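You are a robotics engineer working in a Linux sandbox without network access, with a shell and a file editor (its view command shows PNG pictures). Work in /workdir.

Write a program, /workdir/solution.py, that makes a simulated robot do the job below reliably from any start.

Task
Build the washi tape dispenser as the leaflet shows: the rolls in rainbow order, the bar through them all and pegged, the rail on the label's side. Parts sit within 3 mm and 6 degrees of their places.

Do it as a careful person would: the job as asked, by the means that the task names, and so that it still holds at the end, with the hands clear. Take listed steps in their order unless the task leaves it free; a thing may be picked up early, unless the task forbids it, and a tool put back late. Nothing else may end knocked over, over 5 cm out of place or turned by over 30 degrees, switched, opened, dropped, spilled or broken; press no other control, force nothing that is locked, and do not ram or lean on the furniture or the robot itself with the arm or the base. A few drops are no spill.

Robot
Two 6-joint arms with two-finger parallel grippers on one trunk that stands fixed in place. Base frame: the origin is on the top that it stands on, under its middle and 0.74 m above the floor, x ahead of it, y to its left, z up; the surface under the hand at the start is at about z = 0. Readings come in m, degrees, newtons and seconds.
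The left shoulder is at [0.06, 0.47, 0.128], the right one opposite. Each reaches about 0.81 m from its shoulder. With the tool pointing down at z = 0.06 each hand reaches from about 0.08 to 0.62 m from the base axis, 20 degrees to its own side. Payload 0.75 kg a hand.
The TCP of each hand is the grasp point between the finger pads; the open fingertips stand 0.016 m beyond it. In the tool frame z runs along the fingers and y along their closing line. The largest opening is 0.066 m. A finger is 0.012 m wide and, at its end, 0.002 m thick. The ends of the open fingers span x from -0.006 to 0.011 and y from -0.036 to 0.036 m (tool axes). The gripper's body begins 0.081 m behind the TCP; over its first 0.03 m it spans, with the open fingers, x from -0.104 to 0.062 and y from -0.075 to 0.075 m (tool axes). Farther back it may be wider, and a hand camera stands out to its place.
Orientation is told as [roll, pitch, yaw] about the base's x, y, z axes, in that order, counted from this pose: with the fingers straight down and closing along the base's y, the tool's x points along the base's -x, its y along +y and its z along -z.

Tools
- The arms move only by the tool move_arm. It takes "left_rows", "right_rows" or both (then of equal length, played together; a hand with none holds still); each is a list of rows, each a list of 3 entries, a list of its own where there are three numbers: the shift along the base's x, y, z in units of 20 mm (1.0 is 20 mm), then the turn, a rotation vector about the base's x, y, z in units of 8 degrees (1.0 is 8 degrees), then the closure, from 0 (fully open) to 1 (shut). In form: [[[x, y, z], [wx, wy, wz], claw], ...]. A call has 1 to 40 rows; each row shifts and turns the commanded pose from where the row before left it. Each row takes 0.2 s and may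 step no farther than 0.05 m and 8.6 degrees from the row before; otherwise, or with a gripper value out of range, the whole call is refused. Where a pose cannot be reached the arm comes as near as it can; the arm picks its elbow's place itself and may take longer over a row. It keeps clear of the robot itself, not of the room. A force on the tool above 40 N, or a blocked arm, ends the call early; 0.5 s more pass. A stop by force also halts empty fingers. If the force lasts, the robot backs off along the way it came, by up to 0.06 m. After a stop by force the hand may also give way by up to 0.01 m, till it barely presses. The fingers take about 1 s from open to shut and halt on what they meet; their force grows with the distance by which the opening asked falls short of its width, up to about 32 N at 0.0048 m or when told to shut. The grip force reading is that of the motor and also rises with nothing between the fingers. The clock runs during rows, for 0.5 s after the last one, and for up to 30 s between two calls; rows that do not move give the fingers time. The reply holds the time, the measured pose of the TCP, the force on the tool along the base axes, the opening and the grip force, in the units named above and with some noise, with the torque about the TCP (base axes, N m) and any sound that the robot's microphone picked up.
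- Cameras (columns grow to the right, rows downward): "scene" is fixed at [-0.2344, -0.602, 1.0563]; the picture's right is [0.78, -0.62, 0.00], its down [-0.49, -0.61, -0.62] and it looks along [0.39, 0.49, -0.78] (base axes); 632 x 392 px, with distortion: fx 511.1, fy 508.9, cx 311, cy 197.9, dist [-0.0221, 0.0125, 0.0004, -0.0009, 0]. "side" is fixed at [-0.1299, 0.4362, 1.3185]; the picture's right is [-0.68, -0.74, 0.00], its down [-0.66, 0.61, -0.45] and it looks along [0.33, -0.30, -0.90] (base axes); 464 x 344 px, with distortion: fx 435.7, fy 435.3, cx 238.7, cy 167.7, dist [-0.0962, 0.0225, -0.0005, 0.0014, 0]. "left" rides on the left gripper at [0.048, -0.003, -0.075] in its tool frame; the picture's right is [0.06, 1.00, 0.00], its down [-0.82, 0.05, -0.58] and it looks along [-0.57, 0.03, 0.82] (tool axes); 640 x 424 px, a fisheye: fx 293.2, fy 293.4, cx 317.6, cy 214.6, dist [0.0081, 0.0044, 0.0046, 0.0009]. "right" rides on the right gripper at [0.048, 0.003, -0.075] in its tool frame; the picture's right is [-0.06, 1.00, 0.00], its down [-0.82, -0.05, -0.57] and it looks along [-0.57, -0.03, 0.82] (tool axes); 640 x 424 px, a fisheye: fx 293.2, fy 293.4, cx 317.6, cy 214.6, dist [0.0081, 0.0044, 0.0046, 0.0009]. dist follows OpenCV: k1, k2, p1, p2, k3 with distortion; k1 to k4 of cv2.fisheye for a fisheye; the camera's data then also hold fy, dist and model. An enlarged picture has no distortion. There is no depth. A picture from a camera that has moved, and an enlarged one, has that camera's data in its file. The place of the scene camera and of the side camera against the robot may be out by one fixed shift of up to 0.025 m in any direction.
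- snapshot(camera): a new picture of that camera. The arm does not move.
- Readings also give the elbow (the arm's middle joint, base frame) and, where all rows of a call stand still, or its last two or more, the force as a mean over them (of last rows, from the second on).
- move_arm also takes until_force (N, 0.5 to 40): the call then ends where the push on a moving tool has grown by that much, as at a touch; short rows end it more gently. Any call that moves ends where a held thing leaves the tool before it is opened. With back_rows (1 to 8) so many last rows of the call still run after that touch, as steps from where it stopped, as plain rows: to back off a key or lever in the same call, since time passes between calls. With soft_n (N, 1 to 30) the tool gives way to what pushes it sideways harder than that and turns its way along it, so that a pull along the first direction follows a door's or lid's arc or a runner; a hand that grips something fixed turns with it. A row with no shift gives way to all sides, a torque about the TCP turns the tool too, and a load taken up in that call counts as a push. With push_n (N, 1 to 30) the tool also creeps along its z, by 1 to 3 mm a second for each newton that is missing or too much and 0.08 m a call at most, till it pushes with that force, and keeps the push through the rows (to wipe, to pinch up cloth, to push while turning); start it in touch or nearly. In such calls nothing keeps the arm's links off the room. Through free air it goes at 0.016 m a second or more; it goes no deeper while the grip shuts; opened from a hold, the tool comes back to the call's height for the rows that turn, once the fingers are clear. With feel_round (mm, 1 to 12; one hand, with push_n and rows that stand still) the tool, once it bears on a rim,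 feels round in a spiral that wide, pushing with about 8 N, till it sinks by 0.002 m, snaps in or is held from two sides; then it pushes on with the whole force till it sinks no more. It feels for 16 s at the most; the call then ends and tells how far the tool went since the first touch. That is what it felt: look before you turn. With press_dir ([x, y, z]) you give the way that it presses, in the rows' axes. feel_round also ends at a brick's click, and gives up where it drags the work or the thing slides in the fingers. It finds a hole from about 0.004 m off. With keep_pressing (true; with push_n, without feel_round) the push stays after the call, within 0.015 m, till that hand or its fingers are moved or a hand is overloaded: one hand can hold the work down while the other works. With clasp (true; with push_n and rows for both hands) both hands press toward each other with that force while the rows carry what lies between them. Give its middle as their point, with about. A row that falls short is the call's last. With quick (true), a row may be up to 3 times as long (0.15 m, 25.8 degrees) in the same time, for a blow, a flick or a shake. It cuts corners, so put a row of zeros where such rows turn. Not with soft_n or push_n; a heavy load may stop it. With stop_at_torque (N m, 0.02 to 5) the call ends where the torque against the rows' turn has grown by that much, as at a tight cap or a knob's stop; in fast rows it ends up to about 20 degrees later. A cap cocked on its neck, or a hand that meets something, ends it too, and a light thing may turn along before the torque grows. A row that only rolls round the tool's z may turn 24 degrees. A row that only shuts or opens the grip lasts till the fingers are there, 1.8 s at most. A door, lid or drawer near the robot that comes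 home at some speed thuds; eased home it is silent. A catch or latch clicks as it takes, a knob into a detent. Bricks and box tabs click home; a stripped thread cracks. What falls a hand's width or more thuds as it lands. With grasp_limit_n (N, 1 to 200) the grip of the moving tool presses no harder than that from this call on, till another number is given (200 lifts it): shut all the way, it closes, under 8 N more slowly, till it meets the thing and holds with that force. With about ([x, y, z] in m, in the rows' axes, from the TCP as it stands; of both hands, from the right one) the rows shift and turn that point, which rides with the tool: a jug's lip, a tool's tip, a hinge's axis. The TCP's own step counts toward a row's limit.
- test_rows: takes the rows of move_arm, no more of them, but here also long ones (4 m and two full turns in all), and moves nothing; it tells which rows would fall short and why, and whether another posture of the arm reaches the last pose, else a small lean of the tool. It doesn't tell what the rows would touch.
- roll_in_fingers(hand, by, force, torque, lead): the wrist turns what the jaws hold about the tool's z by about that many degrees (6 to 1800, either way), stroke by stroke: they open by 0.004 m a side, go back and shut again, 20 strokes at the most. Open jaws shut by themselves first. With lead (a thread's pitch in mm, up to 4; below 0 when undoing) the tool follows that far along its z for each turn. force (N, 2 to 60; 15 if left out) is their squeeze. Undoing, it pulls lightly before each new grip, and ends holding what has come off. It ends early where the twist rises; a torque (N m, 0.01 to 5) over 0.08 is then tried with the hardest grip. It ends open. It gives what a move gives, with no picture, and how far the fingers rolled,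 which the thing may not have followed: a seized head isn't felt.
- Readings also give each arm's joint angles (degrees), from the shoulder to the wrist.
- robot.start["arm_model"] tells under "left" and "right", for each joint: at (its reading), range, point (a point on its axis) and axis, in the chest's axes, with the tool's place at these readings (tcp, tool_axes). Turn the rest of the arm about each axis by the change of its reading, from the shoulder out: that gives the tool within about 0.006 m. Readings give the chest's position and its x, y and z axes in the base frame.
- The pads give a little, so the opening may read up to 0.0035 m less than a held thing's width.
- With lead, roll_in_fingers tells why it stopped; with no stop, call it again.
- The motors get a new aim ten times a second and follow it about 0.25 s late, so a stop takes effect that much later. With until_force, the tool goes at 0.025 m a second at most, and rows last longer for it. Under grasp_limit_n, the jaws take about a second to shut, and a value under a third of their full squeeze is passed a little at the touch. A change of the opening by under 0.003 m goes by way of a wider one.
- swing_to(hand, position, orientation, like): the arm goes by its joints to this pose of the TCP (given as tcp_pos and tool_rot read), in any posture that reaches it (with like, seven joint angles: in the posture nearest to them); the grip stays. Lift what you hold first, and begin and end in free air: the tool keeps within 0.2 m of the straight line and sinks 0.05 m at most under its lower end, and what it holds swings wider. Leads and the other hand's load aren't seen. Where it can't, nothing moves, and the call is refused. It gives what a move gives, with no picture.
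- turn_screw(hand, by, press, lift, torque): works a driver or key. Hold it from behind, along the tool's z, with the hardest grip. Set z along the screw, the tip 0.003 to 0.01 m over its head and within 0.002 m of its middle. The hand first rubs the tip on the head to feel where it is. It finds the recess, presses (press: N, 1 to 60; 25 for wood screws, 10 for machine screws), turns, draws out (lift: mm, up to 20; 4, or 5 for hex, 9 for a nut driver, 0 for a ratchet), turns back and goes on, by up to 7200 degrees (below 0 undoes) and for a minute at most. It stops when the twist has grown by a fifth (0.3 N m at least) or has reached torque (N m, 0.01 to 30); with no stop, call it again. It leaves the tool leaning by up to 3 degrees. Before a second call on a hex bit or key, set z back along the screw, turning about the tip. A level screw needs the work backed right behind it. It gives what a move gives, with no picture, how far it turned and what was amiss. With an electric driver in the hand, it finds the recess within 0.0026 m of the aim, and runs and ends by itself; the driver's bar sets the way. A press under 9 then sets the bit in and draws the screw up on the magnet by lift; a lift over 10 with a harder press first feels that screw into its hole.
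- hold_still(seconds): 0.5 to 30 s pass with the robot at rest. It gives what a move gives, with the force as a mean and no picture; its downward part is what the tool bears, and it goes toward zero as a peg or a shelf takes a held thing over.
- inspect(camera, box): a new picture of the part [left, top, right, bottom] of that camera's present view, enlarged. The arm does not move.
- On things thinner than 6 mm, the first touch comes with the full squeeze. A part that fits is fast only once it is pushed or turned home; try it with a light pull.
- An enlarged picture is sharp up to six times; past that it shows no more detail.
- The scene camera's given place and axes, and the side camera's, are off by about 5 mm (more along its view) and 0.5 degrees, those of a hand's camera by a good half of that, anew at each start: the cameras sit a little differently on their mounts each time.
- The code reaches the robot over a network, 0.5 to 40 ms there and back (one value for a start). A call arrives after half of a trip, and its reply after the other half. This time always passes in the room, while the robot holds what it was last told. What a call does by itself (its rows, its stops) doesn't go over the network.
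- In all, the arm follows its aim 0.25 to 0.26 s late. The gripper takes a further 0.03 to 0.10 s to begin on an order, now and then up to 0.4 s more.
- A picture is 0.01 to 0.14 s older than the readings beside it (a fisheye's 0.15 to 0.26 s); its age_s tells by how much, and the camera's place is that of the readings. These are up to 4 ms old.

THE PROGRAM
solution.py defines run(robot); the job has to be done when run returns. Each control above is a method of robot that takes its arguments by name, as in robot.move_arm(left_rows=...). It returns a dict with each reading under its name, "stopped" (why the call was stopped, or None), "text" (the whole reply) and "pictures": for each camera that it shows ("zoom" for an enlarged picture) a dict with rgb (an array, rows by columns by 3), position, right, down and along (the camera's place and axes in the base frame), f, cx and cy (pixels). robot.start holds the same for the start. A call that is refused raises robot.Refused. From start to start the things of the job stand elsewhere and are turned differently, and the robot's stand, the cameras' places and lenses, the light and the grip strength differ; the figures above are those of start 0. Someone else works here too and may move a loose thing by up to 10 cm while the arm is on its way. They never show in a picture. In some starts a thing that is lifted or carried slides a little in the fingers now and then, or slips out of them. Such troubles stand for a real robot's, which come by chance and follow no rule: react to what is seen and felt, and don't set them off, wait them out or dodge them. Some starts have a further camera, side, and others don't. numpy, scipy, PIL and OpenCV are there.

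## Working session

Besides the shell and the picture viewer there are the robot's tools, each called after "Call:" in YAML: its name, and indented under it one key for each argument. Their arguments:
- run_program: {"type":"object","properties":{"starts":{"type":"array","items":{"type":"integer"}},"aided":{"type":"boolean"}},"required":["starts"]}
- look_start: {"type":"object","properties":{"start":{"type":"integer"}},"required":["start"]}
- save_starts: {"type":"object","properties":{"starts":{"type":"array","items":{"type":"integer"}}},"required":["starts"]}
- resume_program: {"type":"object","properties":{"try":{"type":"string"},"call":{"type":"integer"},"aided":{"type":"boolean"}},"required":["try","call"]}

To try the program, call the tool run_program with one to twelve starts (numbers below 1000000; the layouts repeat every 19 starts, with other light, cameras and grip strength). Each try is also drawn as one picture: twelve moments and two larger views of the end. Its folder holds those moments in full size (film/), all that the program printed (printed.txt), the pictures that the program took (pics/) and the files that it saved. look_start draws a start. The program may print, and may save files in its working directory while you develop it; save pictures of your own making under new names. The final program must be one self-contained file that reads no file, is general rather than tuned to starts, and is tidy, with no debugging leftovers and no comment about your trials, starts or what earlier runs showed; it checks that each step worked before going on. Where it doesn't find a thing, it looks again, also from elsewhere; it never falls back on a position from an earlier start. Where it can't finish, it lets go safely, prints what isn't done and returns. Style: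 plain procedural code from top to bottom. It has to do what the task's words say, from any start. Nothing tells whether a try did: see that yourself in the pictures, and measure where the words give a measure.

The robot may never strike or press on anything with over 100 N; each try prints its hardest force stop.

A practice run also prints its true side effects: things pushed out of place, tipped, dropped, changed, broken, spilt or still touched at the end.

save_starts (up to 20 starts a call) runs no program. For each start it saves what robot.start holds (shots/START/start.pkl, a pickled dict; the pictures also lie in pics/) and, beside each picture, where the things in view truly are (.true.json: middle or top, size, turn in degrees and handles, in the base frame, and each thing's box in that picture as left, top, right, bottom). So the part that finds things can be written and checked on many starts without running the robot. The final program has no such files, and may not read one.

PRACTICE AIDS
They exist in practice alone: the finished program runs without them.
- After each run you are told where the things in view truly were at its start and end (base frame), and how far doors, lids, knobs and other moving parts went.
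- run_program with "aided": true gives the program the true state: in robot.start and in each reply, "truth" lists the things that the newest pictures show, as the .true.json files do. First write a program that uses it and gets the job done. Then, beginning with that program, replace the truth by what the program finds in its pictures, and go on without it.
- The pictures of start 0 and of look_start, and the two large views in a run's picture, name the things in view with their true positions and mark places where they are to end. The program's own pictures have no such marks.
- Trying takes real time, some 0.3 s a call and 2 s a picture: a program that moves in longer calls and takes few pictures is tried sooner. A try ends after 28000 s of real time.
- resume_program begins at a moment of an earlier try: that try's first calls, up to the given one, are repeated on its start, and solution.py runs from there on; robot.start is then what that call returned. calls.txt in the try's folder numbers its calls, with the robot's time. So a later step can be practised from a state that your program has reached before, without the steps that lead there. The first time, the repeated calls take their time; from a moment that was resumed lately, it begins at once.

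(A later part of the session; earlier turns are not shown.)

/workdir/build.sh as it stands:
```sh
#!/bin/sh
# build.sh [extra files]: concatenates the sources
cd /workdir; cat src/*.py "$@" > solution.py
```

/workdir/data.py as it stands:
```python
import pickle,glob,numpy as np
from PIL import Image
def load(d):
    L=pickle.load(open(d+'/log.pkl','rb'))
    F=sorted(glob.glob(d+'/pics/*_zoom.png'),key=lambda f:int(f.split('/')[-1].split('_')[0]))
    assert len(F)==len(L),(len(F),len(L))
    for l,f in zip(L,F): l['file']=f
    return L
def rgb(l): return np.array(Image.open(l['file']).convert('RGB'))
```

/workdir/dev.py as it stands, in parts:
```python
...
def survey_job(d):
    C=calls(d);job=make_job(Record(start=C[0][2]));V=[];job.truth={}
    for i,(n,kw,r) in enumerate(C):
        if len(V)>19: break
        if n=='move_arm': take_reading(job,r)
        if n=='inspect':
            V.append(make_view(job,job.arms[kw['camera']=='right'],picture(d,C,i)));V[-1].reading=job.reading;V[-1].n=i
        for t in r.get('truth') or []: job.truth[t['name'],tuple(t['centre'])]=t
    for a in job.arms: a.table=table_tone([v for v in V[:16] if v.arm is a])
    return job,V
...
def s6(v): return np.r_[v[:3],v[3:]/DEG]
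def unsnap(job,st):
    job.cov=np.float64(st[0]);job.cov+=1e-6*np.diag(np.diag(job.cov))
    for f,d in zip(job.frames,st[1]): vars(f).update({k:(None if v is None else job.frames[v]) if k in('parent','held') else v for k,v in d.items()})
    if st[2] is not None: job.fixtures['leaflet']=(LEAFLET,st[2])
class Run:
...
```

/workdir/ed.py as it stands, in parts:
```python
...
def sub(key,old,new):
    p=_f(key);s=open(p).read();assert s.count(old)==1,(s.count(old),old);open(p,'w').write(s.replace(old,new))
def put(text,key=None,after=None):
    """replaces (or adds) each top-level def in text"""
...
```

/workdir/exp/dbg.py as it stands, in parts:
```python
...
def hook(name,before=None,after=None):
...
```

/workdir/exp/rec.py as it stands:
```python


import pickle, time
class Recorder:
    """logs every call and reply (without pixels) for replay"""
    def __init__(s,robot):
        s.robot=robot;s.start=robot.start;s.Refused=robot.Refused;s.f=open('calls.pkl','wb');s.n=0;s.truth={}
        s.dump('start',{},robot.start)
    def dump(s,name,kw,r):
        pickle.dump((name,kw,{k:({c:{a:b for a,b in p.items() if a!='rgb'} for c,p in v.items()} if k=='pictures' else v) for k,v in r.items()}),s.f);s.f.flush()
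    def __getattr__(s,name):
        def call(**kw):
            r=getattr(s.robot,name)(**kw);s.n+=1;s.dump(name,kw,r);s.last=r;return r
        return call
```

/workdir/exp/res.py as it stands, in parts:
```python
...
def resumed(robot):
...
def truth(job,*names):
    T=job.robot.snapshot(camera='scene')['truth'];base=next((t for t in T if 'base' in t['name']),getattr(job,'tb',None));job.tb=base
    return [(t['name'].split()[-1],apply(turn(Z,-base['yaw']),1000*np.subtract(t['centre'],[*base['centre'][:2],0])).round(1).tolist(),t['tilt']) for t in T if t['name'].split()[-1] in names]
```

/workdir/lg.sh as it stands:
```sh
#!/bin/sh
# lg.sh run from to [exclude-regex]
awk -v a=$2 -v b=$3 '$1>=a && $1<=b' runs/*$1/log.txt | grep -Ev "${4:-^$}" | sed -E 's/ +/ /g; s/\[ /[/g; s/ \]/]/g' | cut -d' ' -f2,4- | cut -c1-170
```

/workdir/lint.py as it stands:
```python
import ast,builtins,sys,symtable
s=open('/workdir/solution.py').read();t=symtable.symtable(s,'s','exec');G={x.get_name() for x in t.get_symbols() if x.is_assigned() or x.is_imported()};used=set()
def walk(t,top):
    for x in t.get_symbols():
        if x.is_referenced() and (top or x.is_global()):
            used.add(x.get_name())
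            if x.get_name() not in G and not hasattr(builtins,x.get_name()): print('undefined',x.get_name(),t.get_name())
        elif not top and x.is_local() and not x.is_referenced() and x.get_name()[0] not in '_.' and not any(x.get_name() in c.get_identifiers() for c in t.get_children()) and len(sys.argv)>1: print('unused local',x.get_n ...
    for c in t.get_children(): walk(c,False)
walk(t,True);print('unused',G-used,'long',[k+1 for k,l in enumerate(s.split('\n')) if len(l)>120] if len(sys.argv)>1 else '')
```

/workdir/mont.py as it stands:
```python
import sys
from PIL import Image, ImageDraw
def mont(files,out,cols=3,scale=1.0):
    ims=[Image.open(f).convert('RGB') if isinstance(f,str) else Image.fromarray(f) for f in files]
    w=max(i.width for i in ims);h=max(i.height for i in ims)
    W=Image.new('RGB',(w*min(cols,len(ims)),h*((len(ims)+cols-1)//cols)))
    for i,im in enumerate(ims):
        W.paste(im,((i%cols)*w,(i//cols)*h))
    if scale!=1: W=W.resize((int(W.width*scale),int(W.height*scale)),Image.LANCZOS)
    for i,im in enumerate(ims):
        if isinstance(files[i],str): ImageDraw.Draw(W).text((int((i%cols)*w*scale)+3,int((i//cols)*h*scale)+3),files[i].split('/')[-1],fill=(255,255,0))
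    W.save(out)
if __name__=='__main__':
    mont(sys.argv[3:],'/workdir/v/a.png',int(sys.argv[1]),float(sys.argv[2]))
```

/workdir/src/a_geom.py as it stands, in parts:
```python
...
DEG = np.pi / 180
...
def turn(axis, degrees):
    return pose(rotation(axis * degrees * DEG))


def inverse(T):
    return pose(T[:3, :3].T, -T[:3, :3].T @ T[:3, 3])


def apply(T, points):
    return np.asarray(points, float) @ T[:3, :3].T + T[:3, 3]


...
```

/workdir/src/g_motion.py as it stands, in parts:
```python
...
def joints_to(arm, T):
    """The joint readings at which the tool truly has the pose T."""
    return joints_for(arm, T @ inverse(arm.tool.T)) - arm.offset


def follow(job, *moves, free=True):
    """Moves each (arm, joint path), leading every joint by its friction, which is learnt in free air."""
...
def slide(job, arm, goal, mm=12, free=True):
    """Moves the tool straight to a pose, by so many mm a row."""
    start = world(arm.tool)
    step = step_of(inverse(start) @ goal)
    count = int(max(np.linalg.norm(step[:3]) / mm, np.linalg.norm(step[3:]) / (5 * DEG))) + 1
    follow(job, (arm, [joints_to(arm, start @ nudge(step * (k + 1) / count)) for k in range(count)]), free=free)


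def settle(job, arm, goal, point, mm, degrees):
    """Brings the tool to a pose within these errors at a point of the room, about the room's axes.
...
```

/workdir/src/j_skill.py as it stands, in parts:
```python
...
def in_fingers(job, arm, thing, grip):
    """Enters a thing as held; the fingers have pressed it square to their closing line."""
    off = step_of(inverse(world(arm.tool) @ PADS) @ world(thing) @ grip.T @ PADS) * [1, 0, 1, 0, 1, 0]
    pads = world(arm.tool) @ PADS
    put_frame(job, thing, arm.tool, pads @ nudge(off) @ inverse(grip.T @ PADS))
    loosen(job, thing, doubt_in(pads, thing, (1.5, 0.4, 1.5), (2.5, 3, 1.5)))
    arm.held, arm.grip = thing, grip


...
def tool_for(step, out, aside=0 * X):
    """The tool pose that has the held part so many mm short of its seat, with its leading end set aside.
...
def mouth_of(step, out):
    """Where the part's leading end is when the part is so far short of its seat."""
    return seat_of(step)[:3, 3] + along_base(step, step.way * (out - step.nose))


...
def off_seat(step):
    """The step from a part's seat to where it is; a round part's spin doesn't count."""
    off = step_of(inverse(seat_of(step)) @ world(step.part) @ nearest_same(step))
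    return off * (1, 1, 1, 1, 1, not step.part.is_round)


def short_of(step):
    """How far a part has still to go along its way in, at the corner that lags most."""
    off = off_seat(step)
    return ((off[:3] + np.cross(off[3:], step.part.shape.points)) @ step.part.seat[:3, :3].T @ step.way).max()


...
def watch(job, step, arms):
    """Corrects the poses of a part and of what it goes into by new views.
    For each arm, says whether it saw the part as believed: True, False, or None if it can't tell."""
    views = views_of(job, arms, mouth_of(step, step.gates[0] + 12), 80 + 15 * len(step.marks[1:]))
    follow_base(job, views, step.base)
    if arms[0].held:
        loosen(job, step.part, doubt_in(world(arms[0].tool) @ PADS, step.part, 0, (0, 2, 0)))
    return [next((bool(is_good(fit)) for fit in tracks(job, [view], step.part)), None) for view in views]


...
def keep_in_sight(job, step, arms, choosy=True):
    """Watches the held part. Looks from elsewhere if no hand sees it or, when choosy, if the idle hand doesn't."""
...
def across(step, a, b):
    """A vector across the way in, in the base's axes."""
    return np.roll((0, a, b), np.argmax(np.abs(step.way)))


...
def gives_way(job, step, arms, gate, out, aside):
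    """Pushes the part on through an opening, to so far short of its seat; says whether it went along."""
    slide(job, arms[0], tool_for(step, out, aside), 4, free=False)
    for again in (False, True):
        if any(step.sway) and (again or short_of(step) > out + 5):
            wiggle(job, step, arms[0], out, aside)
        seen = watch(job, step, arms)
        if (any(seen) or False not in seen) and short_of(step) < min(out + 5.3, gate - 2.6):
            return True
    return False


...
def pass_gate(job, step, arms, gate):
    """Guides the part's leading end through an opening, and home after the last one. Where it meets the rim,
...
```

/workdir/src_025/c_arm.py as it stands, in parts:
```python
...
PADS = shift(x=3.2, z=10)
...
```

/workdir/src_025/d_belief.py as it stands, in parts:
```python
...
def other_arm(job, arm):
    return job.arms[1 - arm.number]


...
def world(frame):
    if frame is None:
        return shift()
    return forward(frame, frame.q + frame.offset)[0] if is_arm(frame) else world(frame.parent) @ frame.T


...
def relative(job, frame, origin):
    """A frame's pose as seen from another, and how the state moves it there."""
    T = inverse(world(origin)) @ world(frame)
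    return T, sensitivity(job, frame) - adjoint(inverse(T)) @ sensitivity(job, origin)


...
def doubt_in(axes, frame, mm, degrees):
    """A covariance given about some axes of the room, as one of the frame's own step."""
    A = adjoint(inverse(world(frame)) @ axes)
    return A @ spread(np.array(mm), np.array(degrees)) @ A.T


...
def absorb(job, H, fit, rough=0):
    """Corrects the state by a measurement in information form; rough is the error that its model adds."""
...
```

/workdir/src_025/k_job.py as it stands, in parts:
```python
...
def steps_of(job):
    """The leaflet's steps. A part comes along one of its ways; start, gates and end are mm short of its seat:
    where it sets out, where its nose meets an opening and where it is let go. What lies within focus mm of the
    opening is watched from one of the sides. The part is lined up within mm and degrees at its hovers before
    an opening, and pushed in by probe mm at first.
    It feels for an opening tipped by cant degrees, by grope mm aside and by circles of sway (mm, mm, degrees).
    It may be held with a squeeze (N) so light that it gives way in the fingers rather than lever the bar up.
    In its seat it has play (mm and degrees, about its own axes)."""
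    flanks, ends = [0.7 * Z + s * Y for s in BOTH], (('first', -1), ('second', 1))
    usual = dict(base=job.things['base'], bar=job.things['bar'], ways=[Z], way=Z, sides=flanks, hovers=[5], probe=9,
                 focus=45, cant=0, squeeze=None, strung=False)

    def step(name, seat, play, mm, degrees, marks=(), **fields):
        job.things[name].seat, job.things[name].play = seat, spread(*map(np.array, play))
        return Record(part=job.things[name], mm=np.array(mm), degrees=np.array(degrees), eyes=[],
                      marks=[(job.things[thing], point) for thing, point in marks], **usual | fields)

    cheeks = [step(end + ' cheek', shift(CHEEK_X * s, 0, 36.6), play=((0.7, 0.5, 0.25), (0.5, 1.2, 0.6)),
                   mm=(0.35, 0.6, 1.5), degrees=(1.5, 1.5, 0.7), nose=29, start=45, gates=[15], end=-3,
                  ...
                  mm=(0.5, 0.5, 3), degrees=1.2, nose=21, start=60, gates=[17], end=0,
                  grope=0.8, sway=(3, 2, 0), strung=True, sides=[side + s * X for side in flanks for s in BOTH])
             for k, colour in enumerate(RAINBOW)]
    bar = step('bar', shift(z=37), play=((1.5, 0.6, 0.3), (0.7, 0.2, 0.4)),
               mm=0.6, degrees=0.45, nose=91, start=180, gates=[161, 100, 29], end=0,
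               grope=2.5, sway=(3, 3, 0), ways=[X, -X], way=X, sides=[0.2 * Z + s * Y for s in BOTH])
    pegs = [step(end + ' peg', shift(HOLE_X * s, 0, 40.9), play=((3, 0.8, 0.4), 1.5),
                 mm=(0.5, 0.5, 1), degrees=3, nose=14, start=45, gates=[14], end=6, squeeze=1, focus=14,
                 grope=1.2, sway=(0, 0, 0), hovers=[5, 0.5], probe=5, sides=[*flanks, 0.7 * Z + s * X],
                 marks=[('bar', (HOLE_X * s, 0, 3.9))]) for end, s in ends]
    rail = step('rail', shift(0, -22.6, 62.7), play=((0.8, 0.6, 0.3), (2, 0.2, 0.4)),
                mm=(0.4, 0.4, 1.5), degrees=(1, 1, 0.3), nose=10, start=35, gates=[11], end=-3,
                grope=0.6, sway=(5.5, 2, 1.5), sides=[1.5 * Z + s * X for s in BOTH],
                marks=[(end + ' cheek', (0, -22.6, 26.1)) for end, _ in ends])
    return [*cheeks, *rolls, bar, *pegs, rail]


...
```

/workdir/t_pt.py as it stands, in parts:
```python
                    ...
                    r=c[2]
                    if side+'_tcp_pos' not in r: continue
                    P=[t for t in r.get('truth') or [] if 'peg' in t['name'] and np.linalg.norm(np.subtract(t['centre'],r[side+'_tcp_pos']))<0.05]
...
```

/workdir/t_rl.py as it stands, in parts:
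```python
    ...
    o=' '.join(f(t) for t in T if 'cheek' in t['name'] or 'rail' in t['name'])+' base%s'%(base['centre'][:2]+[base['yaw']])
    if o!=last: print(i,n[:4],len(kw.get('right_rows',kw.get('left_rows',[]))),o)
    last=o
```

```bash
cd /workdir && cat > t_rl2.py <<'E'
from dev import *
R=Run(sys.argv[1]);base=None;line=[]
for i,(n,kw,r) in enumerate(R.C):
    T=r.get('truth') or []
    base=next((t for t in T if 'base' in t['name']),base);rail=[t for t in T if 'rail' in t['name']]
    if not base or not rail or n!='move_arm' or not int(sys.argv[2])<=i<=int(sys.argv[3]): continue
    f=lambda t:apply(turn(Z,-base['yaw']),1000*np.subtract(t['centre'],[*base['centre'][:2],0]))
    rows=len(kw.get('right_rows',kw.get('left_rows',[])));side='right' if 'right_rows' in kw else 'left'
    p=f(rail[0]);tc=f(dict(centre=r[side+'_tcp_pos']))
    s='%d:(%.0f %.0f %.0f t%d c%s|%.1f %.1f %.1f)'%(rows,p[0],p[1]+22.6,p[2],rail[0]['tilt'],''.join(str(t['tilt']) for t in T if 'cheek' in t['name']),*tc)
    if rows==2 and line and line[-1].startswith('2:'): line.pop()
    if p[2]>76.5 and rows>2 and len(line)>2: print(i,*line);line=[]
    line.append(s)
E
./py t_rl2.py 026_start68 0 200 | cut -c1-260
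```

```text
20 9:(3 -1 79 t6 c00|2.9 -25.1 90.6) 2:(1 -1 80 t1 c00|3.4 -24.2 91.7) 5:(1 0 68 t1 c11|3.3 -23.7 79.9) 4:(-0 0 68 t1 c22|2.6 -23.3 79.6) 38:(-1 1 68 t1 c44|1.3 -22.9 79.4) 3:(-1 1 67 t1 c44|1.5 -22.8 79.3)
34 3:(2 -0 78 t0 c00|3.7 -23.8 90.5) 2:(2 -0 79 t0 c00|4.2 -23.5 91.5) 5:(2 1 68 t1 c11|4.2 -23.1 79.9) 3:(-0 0 68 t1 c33|2.7 -22.8 79.5) 38:(1 1 68 t1 c32|3.4 -22.5 79.7) 3:(1 1 68 t1 c32|3.3 -22.5 79.6)
44 3:(2 -0 78 t1 c00|4.3 -23.8 90.6) 2:(2 1 79 t1 c00|5.0 -23.2 91.4) 5:(2 1 68 t1 c21|4.7 -23.1 79.9) 38:(2 1 68 t1 c41|5.1 -22.5 80.2) 4:(2 1 68 t1 c42|4.9 -22.5 79.7)
53 3:(3 0 78 t1 c10|5.2 -23.0 90.9) 5:(1 1 71 t4 c21|3.8 -22.4 83.4) 38:(0 2 71 t4 c32|3.4 -21.1 83.4) 4:(0 2 71 t4 c33|3.1 -20.9 83.0)
66 3:(2 1 79 t3 c00|4.6 -22.7 91.3) 2:(4 1 78 t2 c00|5.7 -23.2 90.5) 5:(1 1 71 t4 c12|3.6 -22.8 83.4) 4:(0 2 71 t4 c22|3.2 -22.4 83.1) 38:(3 3 71 t4 c13|4.6 -21.4 83.3) 4:(2 3 71 t4 c24|4.0 -21.5 83.1)
78 3:(-1 1 79 t3 c10|0.6 -22.9 91.0) 2:(1 1 80 t2 c10|1.9 -23.4 91.7) 5:(-1 1 67 t4 c01|0.7 -23.8 78.8) 3:(0 1 63 t2 c10|1.8 -23.5 75.2) 38:(-1 1 63 t2 c10|0.6 -23.9 75.1) 2:(-0 0 63 t2 c10|0.9 -23.9 74.9)
92 4:(0 1 79 t2 c00|1.4 -23.4 91.0) 2:(-0 0 79 t2 c00|1.4 -24.2 90.6) 5:(-0 0 67 t4 c00|1.1 -23.8 79.5) 4:(0 1 67 t4 c00|1.1 -23.4 79.3) 38:(1 3 67 t5 c11|2.3 -21.9 79.0) 3:(1 3 67 t5 c11|2.2 -22.0 78.9)
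107 3:(-1 1 78 t4 c00|0.1 -23.5 89.9) 2:(-1 2 79 t3 c00|0.1 -23.7 91.2) 5:(-1 2 67 t4 c10|-0.1 -23.7 79.3) 38:(-0 0 65 t3 c21|0.2 -24.5 77.9) 3:(-1 1 65 t3 c30|-0.7 -24.3 77.4)
118 4:(-0 0 78 t3 c00|-0.1 -24.7 89.8) 2:(0 1 79 t3 c00|-0.4 -24.3 91.2) 5:(-3 2 73 t4 c22|-2.4 -22.9 85.0) 38:(-1 2 71 t4 c00|-0.8 -23.6 82.8) 4:(-1 3 71 t4 c10|-0.4 -23.5 82.6)
132 3:(-0 0 78 t3 c00|-0.2 -25.0 89.8) 2:(1 1 78 t3 c00|0.7 -24.1 90.6) 5:(0 2 73 t4 c21|0.3 -23.2 85.2) 4:(0 2 73 t5 c20|0.3 -22.7 85.1) 38:(-1 4 73 t6 c31|-0.4 -21.8 85.2) 5:(-1 5 73 t5 c31|-0.3 -21.2 85.0)
```

```bash
cd /workdir && cat > t_rr.py <<'E'
from dev import *
for d in sys.argv[2:]:
  for dd in sorted(glob.glob('runs/'+d)):
    R=Run(dd[5:]);o=[]
    for n in sorted(R.S):
        unsnap(R.job,R.S[n]);job=R.job;step=next((s for s in R.steps if sys.argv[1] in s.part.name and any(a.held is s.part for a in job.arms)),None)
        if not step: continue
        p=step.part;arm=next(a for a in job.arms if a.held is p)
        if R.C[n][1]['camera']!=arm.side or abs(off_seat(step)[2]-step.gates[0]-5)>1.5: continue
        t=[t for c in R.C[n-2:n+2] for t in c[2].get('truth') or [] if sys.argv[1] in t['name'] and np.linalg.norm(np.multiply(t['centre'],1000)-world(p)[:3,3])<40]
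        B=inverse(world(step.base));Y_=(B@world(arm.tool))[:3,1];Y_*=np.sign(Y_[1])
        o.append('%d(part%.1f/%.1f hand%.1f true%s)'%(n,*s6(off_seat(step))[3:5],np.degrees(Y_[2]),t[0]['tilt'] if t else '?'))
    print(dd[5:],*o[::max(1,len(o)//6)])
E
./py t_rr.py rail '026_*' '025_*' | cut -c1-330; python3 ed.py doubt_in draw_to_seat
```

```text
026_start68 4(part-0.2/-0.2 hand-0.3 true6) 46(part0.0/0.0 hand1.1 true1) 80(part0.1/-0.1 hand2.2 true2) 120(part0.0/-0.0 hand3.3 true3) 165(part-0.2/0.0 hand3.5 true3) 213(part0.0/0.1 hand3.7 true4) 251(part0.2/0.1 hand3.7 true4) 302(part-0.0/0.3 hand3.5 true5)
025_start64 826(part0.1/-0.2 hand0.1 true0) 832(part0.1/-0.1 hand0.1 true0) 850(part1.6/1.2 hand1.3 true1) 855(part0.1/0.0 hand-0.3 true1) 861(part0.4/0.2 hand0.0 true0) 879(part-0.1/-0.3 hand-1.2 true2) 884(part-0.5/-0.2 hand-1.9 true2)
025_start65 778(part0.1/-0.8 hand-0.4 true1) 788(part-0.1/0.1 hand-0.5 true1) 793(part-0.4/0.3 hand-1.2 true2)
025_start68 789(part-0.1/-0.0 hand0.1 true0) 835(part-0.0/0.2 hand2.6 true3) 872(part0.1/-0.4 hand2.1 true2) 910(part0.1/-0.1 hand1.5 true2) 943(part-0.3/-0.0 hand0.4 true0) 1012(part-0.1/0.3 hand-0.1 true0) 1063(part-0.4/0.2 hand1.0 true1)
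025_start70 669(part-1.3/0.3 hand-1.3 true1) 680(part-0.2/0.1 hand-0.4 true0)
025_start71 793(part-0.1/-0.1 hand-0.1 true1) 806(part-0.2/0.3 hand-0.0 true0) 811(part-0.2/-0.2 hand-0.1 true0)
025_start72 762(part0.8/0.2 hand0.8 true35) 777(part0.3/0.2 hand-1.2 true2)
025_start75 765(part0.2/0.1 hand0.3 true0) 769(part-0.2/-0.4 hand-0.0 true0)
025_start78 695(part0.5/0.1 hand0.5 true0) 704(part-0.1/0.2 hand0.1 true0)
025_start79 705(part-0.2/-0.2 hand-0.3 true0)
025_start88 882(part0.2/-0.1 hand0.1 true0) 889(part-0.1/-0.4 hand0.5 true0)
025_start92 770(part0.1/-0.3 hand-0.0 true0) 776(part0.4/-0.8 hand0.1 true1)
025_start93
def doubt_in(axes, frame, mm, degrees):
    """A covariance given about some axes of the room, as one of the frame's own step."""
    A = adjoint(inverse(world(frame)) @ axes)
    return A @ spread(np.array(mm), np.array(degrees)) @ A.T

def draw_to_seat(job, thing):
    """Keeps the belief in a seated part within the play of its seat."""
    information = 0.1 * np.linalg.inv(thing.play)
    absorb(job, relative(job, thing, thing.parent)[1],
           Record(information=information, pull=information @ step_of(inverse(thing.T) @ thing.seat)))
```

```bash
cd /workdir && cat > /tmp/e.py <<'E'
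import sys;sys.path.insert(0,'/workdir')
from ed import *
put('''
def grip_doubt(arm, thing, mm, degrees):
    """A doubt about the axes of the pads. No view tells how a thing leans of which only the top counts,
    so that is taken to lie flat against the pads."""
    return doubt_in(world(arm.tool) @ PADS, thing, mm, np.multiply(degrees, (0.1 if thing.top_only else 1, 1, 1)))
''',after='doubt_in')
sub('f_','''            pads = world(arm.tool) @ PADS
            return [doubt_in(pads, thing, (0.4, 0.05, 0.4), (0.3, 0.8, 0.2)),
                    doubt_in(pads, thing, (4, 0.3, 4), (2, 9, 2))]''','''            return [grip_doubt(arm, thing, (0.4, 0.05, 0.4), (0.3, 0.8, 0.2)),
                    grip_doubt(arm, thing, (4, 0.3, 4), (2, 9, 2))]''')
sub('j_','doubt_in(pads, thing, (1.5','grip_doubt(arm, thing, (1.5')
sub('j_','doubt_in(world(arms[0].tool) @ PADS, step.part, 0','grip_doubt(arms[0], step.part, 0')
E
python3 /tmp/e.py; cat > exp/x1.py <<'E'


def peck(job, step, arm, aside, sway, up, down):
    part, last = step.part, (0, 0, 0)
    for k in range(1, 21):
        out = off_seat(step)[2]
        if out < 1.3:
            return k-1
        new = np.multiply(sway, np.sin(k * np.array([4.1, 2.3, 1.4]))) * min(1, 0.4 + k / 10)
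        tools = [tool_for(step, out + lift, aside + across(step, a, b)) @ part.T @ turn(Z, twist) @ inverse(part.T)
                 for lift, (a, b, twist) in ((up, last), (up, new), (up, new), (0, new), (-down, new))]
        follow(job, (arm, [joints_to(arm, T) for T in tools]), free=False)
        last = new
    return 'X'


def run(robot):
    job,steps=resumed(robot);step=steps[-1];arm=next(a for a in job.arms if a.held);arms=[arm,other_arm(job,arm)]
    for s in steps[:-1]: s.part.seated=True
    p=step.part;I=np.zeros((6,6));I[3,3]=1/(0.2*DEG)**2;absorb(job,relative(job,p,p.parent)[1],Record(information=I,pull=np.zeros(6)))
    V=dict(A=((2,1.5,1),2,4),B=((2,1.5,1),3.5,3))
    out={k:[] for k in V}
    def z():
        r=truth(job,'rail');return '%.0f'%r[0][1][2] if r else '?'
    try:
      for dx,dy in ((1.5,0),(-2,0),(0,1.2),(0,-1.5),(0,0),(1,.8),(-1,-.8),(0,0)):
        for k,v in V.items():
            aside=dx*X+dy*Y
            slide(job,arm,tool_for(step,16,aside),6,free=False);keep_in_sight(job,step,arms,False)
            settle(job,arm,tool_for(step,16,aside),mouth_of(step,16),step.mm,step.degrees)
            slide(job,arm,tool_for(step,2,aside),4,free=False);a=z()
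            if a in('62','63','64'): out[k].append('in');continue
            n=peck(job,step,arm,0*aside,*v)
            slide(job,arm,tool_for(step,-3),4,free=False)
            out[k].append(f'{a}>{n}>{z()}')
    except Exception: print(traceback.format_exc()[-600:])
    for k in V: print(k,*out[k])
    print(job.tb['centre'],job.tb['yaw'])
E
./build.sh exp/rec.py exp/dbg.py exp/res.py exp/x1.py
```

```text
(no output)
```

Call:
resume_program:
  try: "025_start68"
  call: 785
  aided: true

```text
start 68: the program ran to its end; ended at 1481 s after 358 calls; force stops 0; side effects: wd rail is still touched; picture: runs/027_start68/film.png
truly, at the start (base frame, m): dispenser base middle [0.418, -0.257, 0.015], turned -69.0 degrees; dotted tape roll middle [0.154, 0.188, 0.029], turned 165.0 degrees; dotted tape roll middle [0.192, 0.333, 0.029], turned 165.0 degrees; dotted tape roll middle [0.129, 0.091, 0.029], turned 165.0 degrees; dotted tape roll middle [0.167, 0.236, 0.029], turned 165.0 degrees; dotted tape roll middle [0.142, 0.139, 0.029], turned 165.0 degrees; dotted tape roll middle [0.18, 0.285, 0.029], turned 165.0 degrees; end cheek middle [0.359, 0.368, 0.035], turned -89.0 degrees; lock peg middle [0.438, 0.004, 0.006], turned -115.0 degrees; end cheek middle [0.361, 0.313, 0.035], turned -89.0 degrees; lock peg middle [0.425, 0.117, 0.006], turned 175.0 degrees; spindle bar middle [0.149, -0.175, 0.018], turned -85.0 degrees; notched rail middle [0.201, -0.171, 0.016], turned -85.0 degrees; bar rest middle [0.175, -0.173, 0.007], turned -85.0 degrees; parts holder middle [0.361, 0.293, 0.011], turned -89.0 degrees; roll holder middle [0.16, 0.212, 0.007], turned -105.0 degrees
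truly, at the end (base frame, m): dispenser base middle [0.422, -0.254, 0.015], turned -71.0 degrees; dotted tape roll middle [0.407, -0.209, 0.033], turned -160.0 degrees; dotted tape roll middle [0.412, -0.227, 0.033], turned 19.0 degrees; dotted tape roll middle [0.42, -0.245, 0.033], turned -161.0 degrees; dotted tape roll middle [0.425, -0.264, 0.033], turned 19.0 degrees; dotted tape roll middle [0.433, -0.281, 0.033], turned -160.0 degrees; dotted tape roll middle [0.438, -0.299, 0.033], turned -161.0 degrees; end cheek middle [0.401, -0.192, 0.037], turned -71.0 degrees; lock peg middle [0.398, -0.178, 0.041], turned -55.0 degrees; end cheek middle [0.444, -0.317, 0.037], turned -71.0 degrees; spindle bar middle [0.422, -0.253, 0.037], turned -72.0 degrees; notched rail middle [0.402, -0.262, 0.063], turned 109.0 degrees; bar rest middle [0.175, -0.173, 0.007], turned -85.0 degrees; leaflet middle [0.609, -0.052, 0.133], turned -89.0 degrees; roll holder middle [0.161, 0.212, 0.007], turned -104.0 degrees
A 68>4>63 72>4>63 75>10>63 71>X>65 75>6>63 76>X>65 68>X>68 75>15>63
B 68>8>63 68>2>63 76>16>63 68>7>63 71>4>63 76>16>63 71>8>63 71>4>63
[0.422, -0.254, 0.015] -71.0
```

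```bash
cd /workdir && sed -i 's/V=dict(A=.*/V=dict(C=((2,1.5,1),5,2.5),D=((2.3,1.8,0.7),4,2))/' exp/x1.py && ./build.sh exp/rec.py exp/dbg.py exp/res.py exp/x1.py; ./py t_rl2.py 027_start68 0 130 | sed 's/|[^)]*//g' | cut -c1-600
```

```text
19 9:(3 -1 79 t6 c00) 2:(3 -1 79 t1 c00) 5:(1 0 68 t0 c11) 6:(-1 1 68 t0 c00) 6:(-1 -0 68 t0 c22) 6:(-0 0 64 t0 c00) 6:(-1 -0 63 t0 c11) 2:(-1 1 63 t0 c00)
45 4:(2 -1 78 t0 c00) 2:(3 -1 79 t0 c00) 5:(1 0 68 t0 c11) 6:(-0 0 65 t0 c00) 6:(-1 -0 68 t0 c22) 6:(-0 0 67 t1 c10) 6:(-1 -0 66 t2 c11) 6:(1 -1 65 t2 c01) 6:(-0 0 65 t1 c00) 6:(-1 -0 64 t1 c00) 6:(2 -0 63 t0 c11) 2:(-0 0 63 t0 c10)
59 4:(-2 -1 77 t0 c00) 2:(-1 -0 78 t0 c00) 5:(-1 1 72 t4 c11) 6:(1 0 68 t3 c00) 6:(1 -1 65 t2 c01) 6:(1 0 65 t2 c10) 6:(1 0 63 t0 c00) 3:(1 0 63 t0 c00)
70 4:(-1 -0 78 t0 c00) 2:(-1 1 79 t0 c00) 5:(-1 -0 68 t0 c00) 6:(-1 -0 65 t0 c00) 6:(1 -1 63 t0 c11) 2:(0 -1 63 t0 c00)
89 4:(1 0 78 t0 c00) 2:(1 1 78 t0 c00) 5:(-2 2 75 t1 c44) 6:(0 -1 72 t0 c00) 6:(1 -1 70 t1 c01) 6:(-1 -0 69 t1 c11) 6:(-1 -0 68 t3 c00) 6:(0 -1 66 t2 c11) 6:(0 1 65 t2 c01) 6:(-1 -0 65 t2 c12) 6:(1 0 65 t2 c11) 6:(-1 1 63 t0 c00) 6:(0 -1 63 t0 c00) 3:(0 1 63 t0 c00)
119 4:(2 1 77 t0 c00) 2:(3 1 78 t0 c00) 5:(1 4 76 t1 c22) 6:(1 2 76 t0 c11) 6:(2 -0 75 t1 c00) 6:(0 2 76 t0 c11) 6:(0 1 74 t2 c10) 6:(3 -1 70 t2 c00) 6:(1 1 69 t1 c01) 6:(1 0 68 t0 c01) 6:(3 0 68 t0 c00) 6:(1 1 68 t0 c11) 6:(-0 0 68 t0 c11) 6:(2 2 68 t0 c11) 6:(0 1 68 t0 c21) 6:(-0 0 68 t0 c11) 6:(3 1 68 t0 c00) 6:(0 1 64 t0 c00) 6:(1 0 63 t0 c00) 3:(1 1 63 t0 c00)
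```

Call:
resume_program:
  try: "025_start68"
  call: 785
  aided: true

```text
start 68: the program ran to its end; ended at 1765 s after 522 calls; force stops 0; side effects: wd rail is still touched; picture: runs/028_start68/film.png
truly, at the start (base frame, m): dispenser base middle [0.418, -0.257, 0.015], turned -69.0 degrees; dotted tape roll middle [0.154, 0.188, 0.029], turned 165.0 degrees; dotted tape roll middle [0.192, 0.333, 0.029], turned 165.0 degrees; dotted tape roll middle [0.129, 0.091, 0.029], turned 165.0 degrees; dotted tape roll middle [0.167, 0.236, 0.029], turned 165.0 degrees; dotted tape roll middle [0.142, 0.139, 0.029], turned 165.0 degrees; dotted tape roll middle [0.18, 0.285, 0.029], turned 165.0 degrees; end cheek middle [0.359, 0.368, 0.035], turned -89.0 degrees; lock peg middle [0.438, 0.004, 0.006], turned -115.0 degrees; end cheek middle [0.361, 0.313, 0.035], turned -89.0 degrees; lock peg middle [0.425, 0.117, 0.006], turned 175.0 degrees; spindle bar middle [0.149, -0.175, 0.018], turned -85.0 degrees; notched rail middle [0.201, -0.171, 0.016], turned -85.0 degrees; bar rest middle [0.175, -0.173, 0.007], turned -85.0 degrees; parts holder middle [0.361, 0.293, 0.011], turned -89.0 degrees; roll holder middle [0.16, 0.212, 0.007], turned -105.0 degrees
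truly, at the end (base frame, m): dispenser base middle [0.421, -0.254, 0.015], turned -71.0 degrees; dotted tape roll middle [0.406, -0.209, 0.033], turned -160.0 degrees; dotted tape roll middle [0.411, -0.228, 0.033], turned 19.0 degrees; dotted tape roll middle [0.419, -0.245, 0.033], turned -161.0 degrees; dotted tape roll middle [0.424, -0.264, 0.033], turned 19.0 degrees; dotted tape roll middle [0.431, -0.281, 0.033], turned -160.0 degrees; dotted tape roll middle [0.437, -0.3, 0.033], turned -161.0 degrees; end cheek middle [0.399, -0.192, 0.037], turned -71.0 degrees; lock peg middle [0.395, -0.179, 0.041], turned -56.0 degrees; end cheek middle [0.443, -0.317, 0.037], turned -71.0 degrees; spindle bar middle [0.421, -0.254, 0.038], turned -71.0 degrees; notched rail middle [0.399, -0.262, 0.063], turned 109.0 degrees; bar rest middle [0.175, -0.173, 0.007], turned -85.0 degrees; leaflet middle [0.609, -0.052, 0.133], turned -89.0 degrees; roll holder middle [0.161, 0.212, 0.007], turned -104.0 degrees
C 68>X>63 67>X>68 69>X>68 68>X>68 71>X>75 76>X>75 65>X>72 67>X>68
D 71>X>68 66>X>72 76>X>75 76>X>75 75>X>75 68>X>72 67>X>72 68>X>63
[0.421, -0.254, 0.015] -71.0
```

```bash
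cd /workdir && sed -i 's/V=dict(C=.*/V=dict(E=((2,1.5,1),3.5,5),F=((2.3,1.8,0.7),4,7))/' exp/x1.py && ./build.sh exp/rec.py exp/dbg.py exp/res.py exp/x1.py
```

```text
(no output)
```

Call:
resume_program:
  try: "025_start68"
  call: 785
  aided: true

```text
start 68: the program ran to its end; ended at 1425 s after 321 calls; force stops 0; side effects: wd rail is still touched; picture: runs/029_start68/film.png
truly, at the start (base frame, m): dispenser base middle [0.418, -0.257, 0.015], turned -69.0 degrees; dotted tape roll middle [0.154, 0.188, 0.029], turned 165.0 degrees; dotted tape roll middle [0.192, 0.333, 0.029], turned 165.0 degrees; dotted tape roll middle [0.129, 0.091, 0.029], turned 165.0 degrees; dotted tape roll middle [0.167, 0.236, 0.029], turned 165.0 degrees; dotted tape roll middle [0.142, 0.139, 0.029], turned 165.0 degrees; dotted tape roll middle [0.18, 0.285, 0.029], turned 165.0 degrees; end cheek middle [0.359, 0.368, 0.035], turned -89.0 degrees; lock peg middle [0.438, 0.004, 0.006], turned -115.0 degrees; end cheek middle [0.361, 0.313, 0.035], turned -89.0 degrees; lock peg middle [0.425, 0.117, 0.006], turned 175.0 degrees; spindle bar middle [0.149, -0.175, 0.018], turned -85.0 degrees; notched rail middle [0.201, -0.171, 0.016], turned -85.0 degrees; bar rest middle [0.175, -0.173, 0.007], turned -85.0 degrees; parts holder middle [0.361, 0.293, 0.011], turned -89.0 degrees; roll holder middle [0.16, 0.212, 0.007], turned -105.0 degrees
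truly, at the end (base frame, m): dispenser base middle [0.422, -0.254, 0.015], turned -70.0 degrees; dotted tape roll middle [0.407, -0.209, 0.033], turned -160.0 degrees; dotted tape roll middle [0.412, -0.228, 0.033], turned 19.0 degrees; dotted tape roll middle [0.42, -0.245, 0.033], turned -160.0 degrees; dotted tape roll middle [0.425, -0.264, 0.033], turned 19.0 degrees; dotted tape roll middle [0.432, -0.281, 0.033], turned -160.0 degrees; dotted tape roll middle [0.438, -0.3, 0.033], turned -160.0 degrees; end cheek middle [0.4, -0.191, 0.037], turned -70.0 degrees; lock peg middle [0.395, -0.178, 0.041], turned -55.0 degrees; end cheek middle [0.444, -0.315, 0.037], turned -70.0 degrees; spindle bar middle [0.422, -0.252, 0.038], turned -70.0 degrees; notched rail middle [0.399, -0.26, 0.067], turned 109.0 degrees; bar rest middle [0.175, -0.173, 0.007], turned -85.0 degrees; leaflet middle [0.609, -0.052, 0.133], turned -89.0 degrees; roll holder middle [0.161, 0.212, 0.007], turned -104.0 degrees
E 71>3>63 68>1>63 76>4>63 72>X>65 72>X>72 68>1>63 72>X>72 72>6>63
F 76>4>63 67>4>63 76>9>63 68>7>63 68>2>63 72>9>63 72>7>63 72>X>67
[0.422, -0.254, 0.015] -70.0
```

```bash
cd /workdir && ./py t_rl2.py 029_start68 0 400 | sed 's/|[^)]*//g; s/[0-9]*:(/(/g; s/ c[0-9]*//g' | awk 'length>300' | cut -c1-500;  ./lg.sh 029_start68 0 400 'see |slide|settle' | cut -c1-100 | tail -8
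```

```text
120 (2 -2 78 t0) (1 -1 78 t1) (-2 -1 72 t3) (1 0 69 t1) (2 -0 68 t0) (1 1 68 t0) (-0 0 68 t0) (3 -1 68 t0) (0 1 68 t0) (1 0 65 t2) (2 1 65 t2) (1 1 65 t2) (1 0 65 t2) (2 -0 65 t2) (1 1 65 t2) (1 0 65 t2) (1 1 65 t2) (-0 0 65 t2) (1 0 65 t2) (2 1 65 t2) (-0 0 65 t2) (2 -0 65 t2) (2 1 65 t2) (1 1 65 t2)
168 (2 -1 77 t0) (2 -0 77 t0) (-1 -0 72 t3) (-1 -1 72 t3) (0 -2 72 t3) (0 -1 72 t3) (-1 -0 72 t3) (1 -2 72 t3) (0 -1 72 t3) (-1 -2 72 t3) (-0 -3 72 t3) (-2 -1 72 t3) (-1 -1 72 t3) (2 -1 72 t3) (-1 -1 72 t3) (1 -3 72 t3) (0 -2 72 t3) (-1 -1 72 t4) (1 -3 72 t3) (1 -2 72 t3) (-0 -3 72 t3) (0 -2 72 t4) (0 -2 72 t3) (-1 -0 72 t4)
253 (0 -1 80 t0) (1 0 78 t0) (-1 -1 72 t3) (-2 -1 72 t3) (0 -2 72 t3) (-1 -0 72 t3) (-1 -1 72 t3) (1 -2 72 t3) (-1 -0 72 t3) (-1 -2 72 t3) (-0 -3 72 t3) (-2 -1 72 t3) (0 -2 72 t3) (1 -1 72 t3) (-2 -1 72 t3) (-0 -3 72 t3) (1 -1 72 t3) (-1 -1 72 t3) (2 -3 72 t3) (3 -2 72 t3) (-0 -3 72 t3) (2 -2 72 t3) (1 -1 72 t3) (-1 -1 72 t3)
141 watch -> [0.4 -1.7 15.4 0. -0.1 0.] 
171 watch -> [-0.3 -2.8 16.1 -0.2 -4. -0.5] 
191 watch -> [0.6 -1.6 16.7 0.5 0.1 0.3] 
204 watch -> [0.8 -0.1 18.3 0.3 -0. 0.1] 
226 watch -> [-1.5 -0.9 18.4 0.5 0. 0.1] 
256 watch -> [0.2 -1.9 16.6 -0.2 -4. -0.2] 
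274 watch -> [-0.5 -1.1 19.8 0.2 0.2 0.3] 
292 watch -> [0.3 -0.8 20.2 0.5 -0.2 -0.1] 
```

```bash
cd /workdir && cat > /tmp/e.py <<'E'
import sys;sys.path.insert(0,'/workdir')
from ed import *
put('''
def swayed(step, out, aside, shares):
    """As tool_for, with the part shifted two ways and twisted by these shares of its sway."""
    a, b, twist = np.multiply(step.sway, shares)
    return tool_for(step, out, aside + across(step, a, b)) @ step.part.T @ turn(Z, twist) @ inverse(step.part.T)


def wiggle(job, step, arm, out, aside):
    """Keeps pushing and circles about the line, so that a part that hangs on a rim slips in.
    The circles are set against the way in which the push has bent the arm aside."""
    bent = (world(step.part) - tool_for(step, out, aside) @ step.part.T)[:3, 3] @ world(step.base)[:3, :3]
    aside = aside - np.clip(0.8 * bent, -3, 3) * across(step, 1, 1)
    tools = [swayed(step, out, aside, np.sin(t) * np.array([np.cos(12 * t), np.sin(12 * t), np.sin(7 * t)]))
             for t in np.linspace(0, np.pi, 37)]
    follow(job, (arm, [joints_to(arm, T) for T in tools]), free=False)


def tap(job, step, arm, out, aside):
    """Lifts a part a little and sets it down in ever other places till it drops in: for an opening that would
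    lean along if the part were dragged over it."""
    last = np.zeros(3)
    for k in range(1, 19):
        height = off_seat(step)[2]
        if height < max(out, 1.3):
            return
        new = np.sin(k * np.array([4.1, 2.3, 1.4])) * min(1, 0.35 + k / 12)
        path = ((4, last), (4, new), (4, new), (0, new), (-6, new))
        tools, last = [swayed(step, height + lift, aside, shares) for lift, shares in path], new
        follow(job, (arm, [joints_to(arm, T) for T in tools]), free=False)
''',after='hook_in')
sub('j_','''        if any(step.sway) and (again or short_of(step) > out + 5):
            wiggle(job''','''        if step.feel and (again or short_of(step) > out + 5):
            step.feel(job''')
sub('k_','by grope mm aside and by circles of sway (mm, mm, degrees).','by grope mm aside and by feel, within sway (mm, mm, degrees).')
sub('k_','focus=45, cant=0,','focus=45, cant=0, feel=wiggle,')
sub('k_','sway=(0, 0, 0), hovers','feel=None, hovers')
sub('k_','sway=(5.5, 2, 1.5)','feel=tap, sway=(2.4, 2.2, 0.8)')
E
python3 /tmp/e.py; ./build.sh; ./py lint.py a | tail -1; cat > exp/x1.py <<'E'


hook('tap',lambda j,s,*a:'%.1f'%short_of(s),lambda r,j,s,*a:'%.1f'%short_of(s))
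def run(robot):
    job,steps=resumed(robot);step=steps[-1];arm=next(a for a in job.arms if a.held);arms=[arm,other_arm(job,arm)]
    for s in steps[:-1]: s.part.seated=True
    p=step.part;I=np.zeros((6,6));I[3,3]=1/(0.2*DEG)**2;absorb(job,relative(job,p,p.parent)[1],Record(information=I,pull=np.zeros(6)))
    step.eyes.append(world(arms[1].camera)[:3,3]);o=[]
    try:
      for k in range(8):
        n=job.robot.n;pass_gate(job,step,arms,11);o.append((job.robot.n-n,truth(job,'rail')[0][1]))
    except Exception: print(traceback.format_exc()[-600:])
    print(o,job.tb['centre'],job.tb['yaw'])
E
./build.sh exp/rec.py exp/dbg.py exp/res.py exp/x1.py
```

```text
unused {'run', 'FINGERTIP'} long []
```

Call:
resume_program:
  try: "025_start68"
  call: 785
  aided: true

```text
start 68: the program ran to its end; ended at 1232 s after 206 calls; force stops 0; side effects: wd rail is still touched; picture: runs/030_start68/film.png
truly, at the start (base frame, m): dispenser base middle [0.418, -0.257, 0.015], turned -69.0 degrees; dotted tape roll middle [0.154, 0.188, 0.029], turned 165.0 degrees; dotted tape roll middle [0.192, 0.333, 0.029], turned 165.0 degrees; dotted tape roll middle [0.129, 0.091, 0.029], turned 165.0 degrees; dotted tape roll middle [0.167, 0.236, 0.029], turned 165.0 degrees; dotted tape roll middle [0.142, 0.139, 0.029], turned 165.0 degrees; dotted tape roll middle [0.18, 0.285, 0.029], turned 165.0 degrees; end cheek middle [0.359, 0.368, 0.035], turned -89.0 degrees; lock peg middle [0.438, 0.004, 0.006], turned -115.0 degrees; end cheek middle [0.361, 0.313, 0.035], turned -89.0 degrees; lock peg middle [0.425, 0.117, 0.006], turned 175.0 degrees; spindle bar middle [0.149, -0.175, 0.018], turned -85.0 degrees; notched rail middle [0.201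, -0.171, 0.016], turned -85.0 degrees; bar rest middle [0.175, -0.173, 0.007], turned -85.0 degrees; parts holder middle [0.361, 0.293, 0.011], turned -89.0 degrees; roll holder middle [0.16, 0.212, 0.007], turned -105.0 degrees
truly, at the end (base frame, m): dispenser base middle [0.421, -0.254, 0.015], turned -71.0 degrees; dotted tape roll middle [0.406, -0.209, 0.033], turned -160.0 degrees; dotted tape roll middle [0.411, -0.228, 0.033], turned 19.0 degrees; dotted tape roll middle [0.419, -0.245, 0.033], turned -161.0 degrees; dotted tape roll middle [0.424, -0.264, 0.033], turned 19.0 degrees; dotted tape roll middle [0.431, -0.281, 0.033], turned -160.0 degrees; dotted tape roll middle [0.437, -0.3, 0.033], turned -161.0 degrees; end cheek middle [0.4, -0.192, 0.037], turned -71.0 degrees; lock peg middle [0.396, -0.177, 0.041], turned -57.0 degrees; end cheek middle [0.443, -0.317, 0.037], turned -71.0 degrees; spindle bar middle [0.421, -0.252, 0.038], turned -71.0 degrees; notched rail middle [0.4, -0.261, 0.063], turned 109.0 degrees; bar rest middle [0.175, -0.173, 0.007], turned -85.0 degrees; leaflet middle [0.609, -0.052, 0.133], turned -89.0 degrees; roll holder middle [0.161, 0.212, 0.007], turned -104.0 degrees
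[(31, [0.1, -21.2, 63.0]), (26, [-0.2, -22.1, 63.0]), (24, [0.1, -21.2, 63.0]), (21, [-0.2, -22.1, 63.0]), (22, [0.1, -21.2, 63.0]), (27, [-0.2, -22.1, 63.0]), (20, [0.1, -21.2, 63.0]), (26, [-0.2, -22.1, 63.0])] [0.421, -0.254, 0.015] -71.0
```

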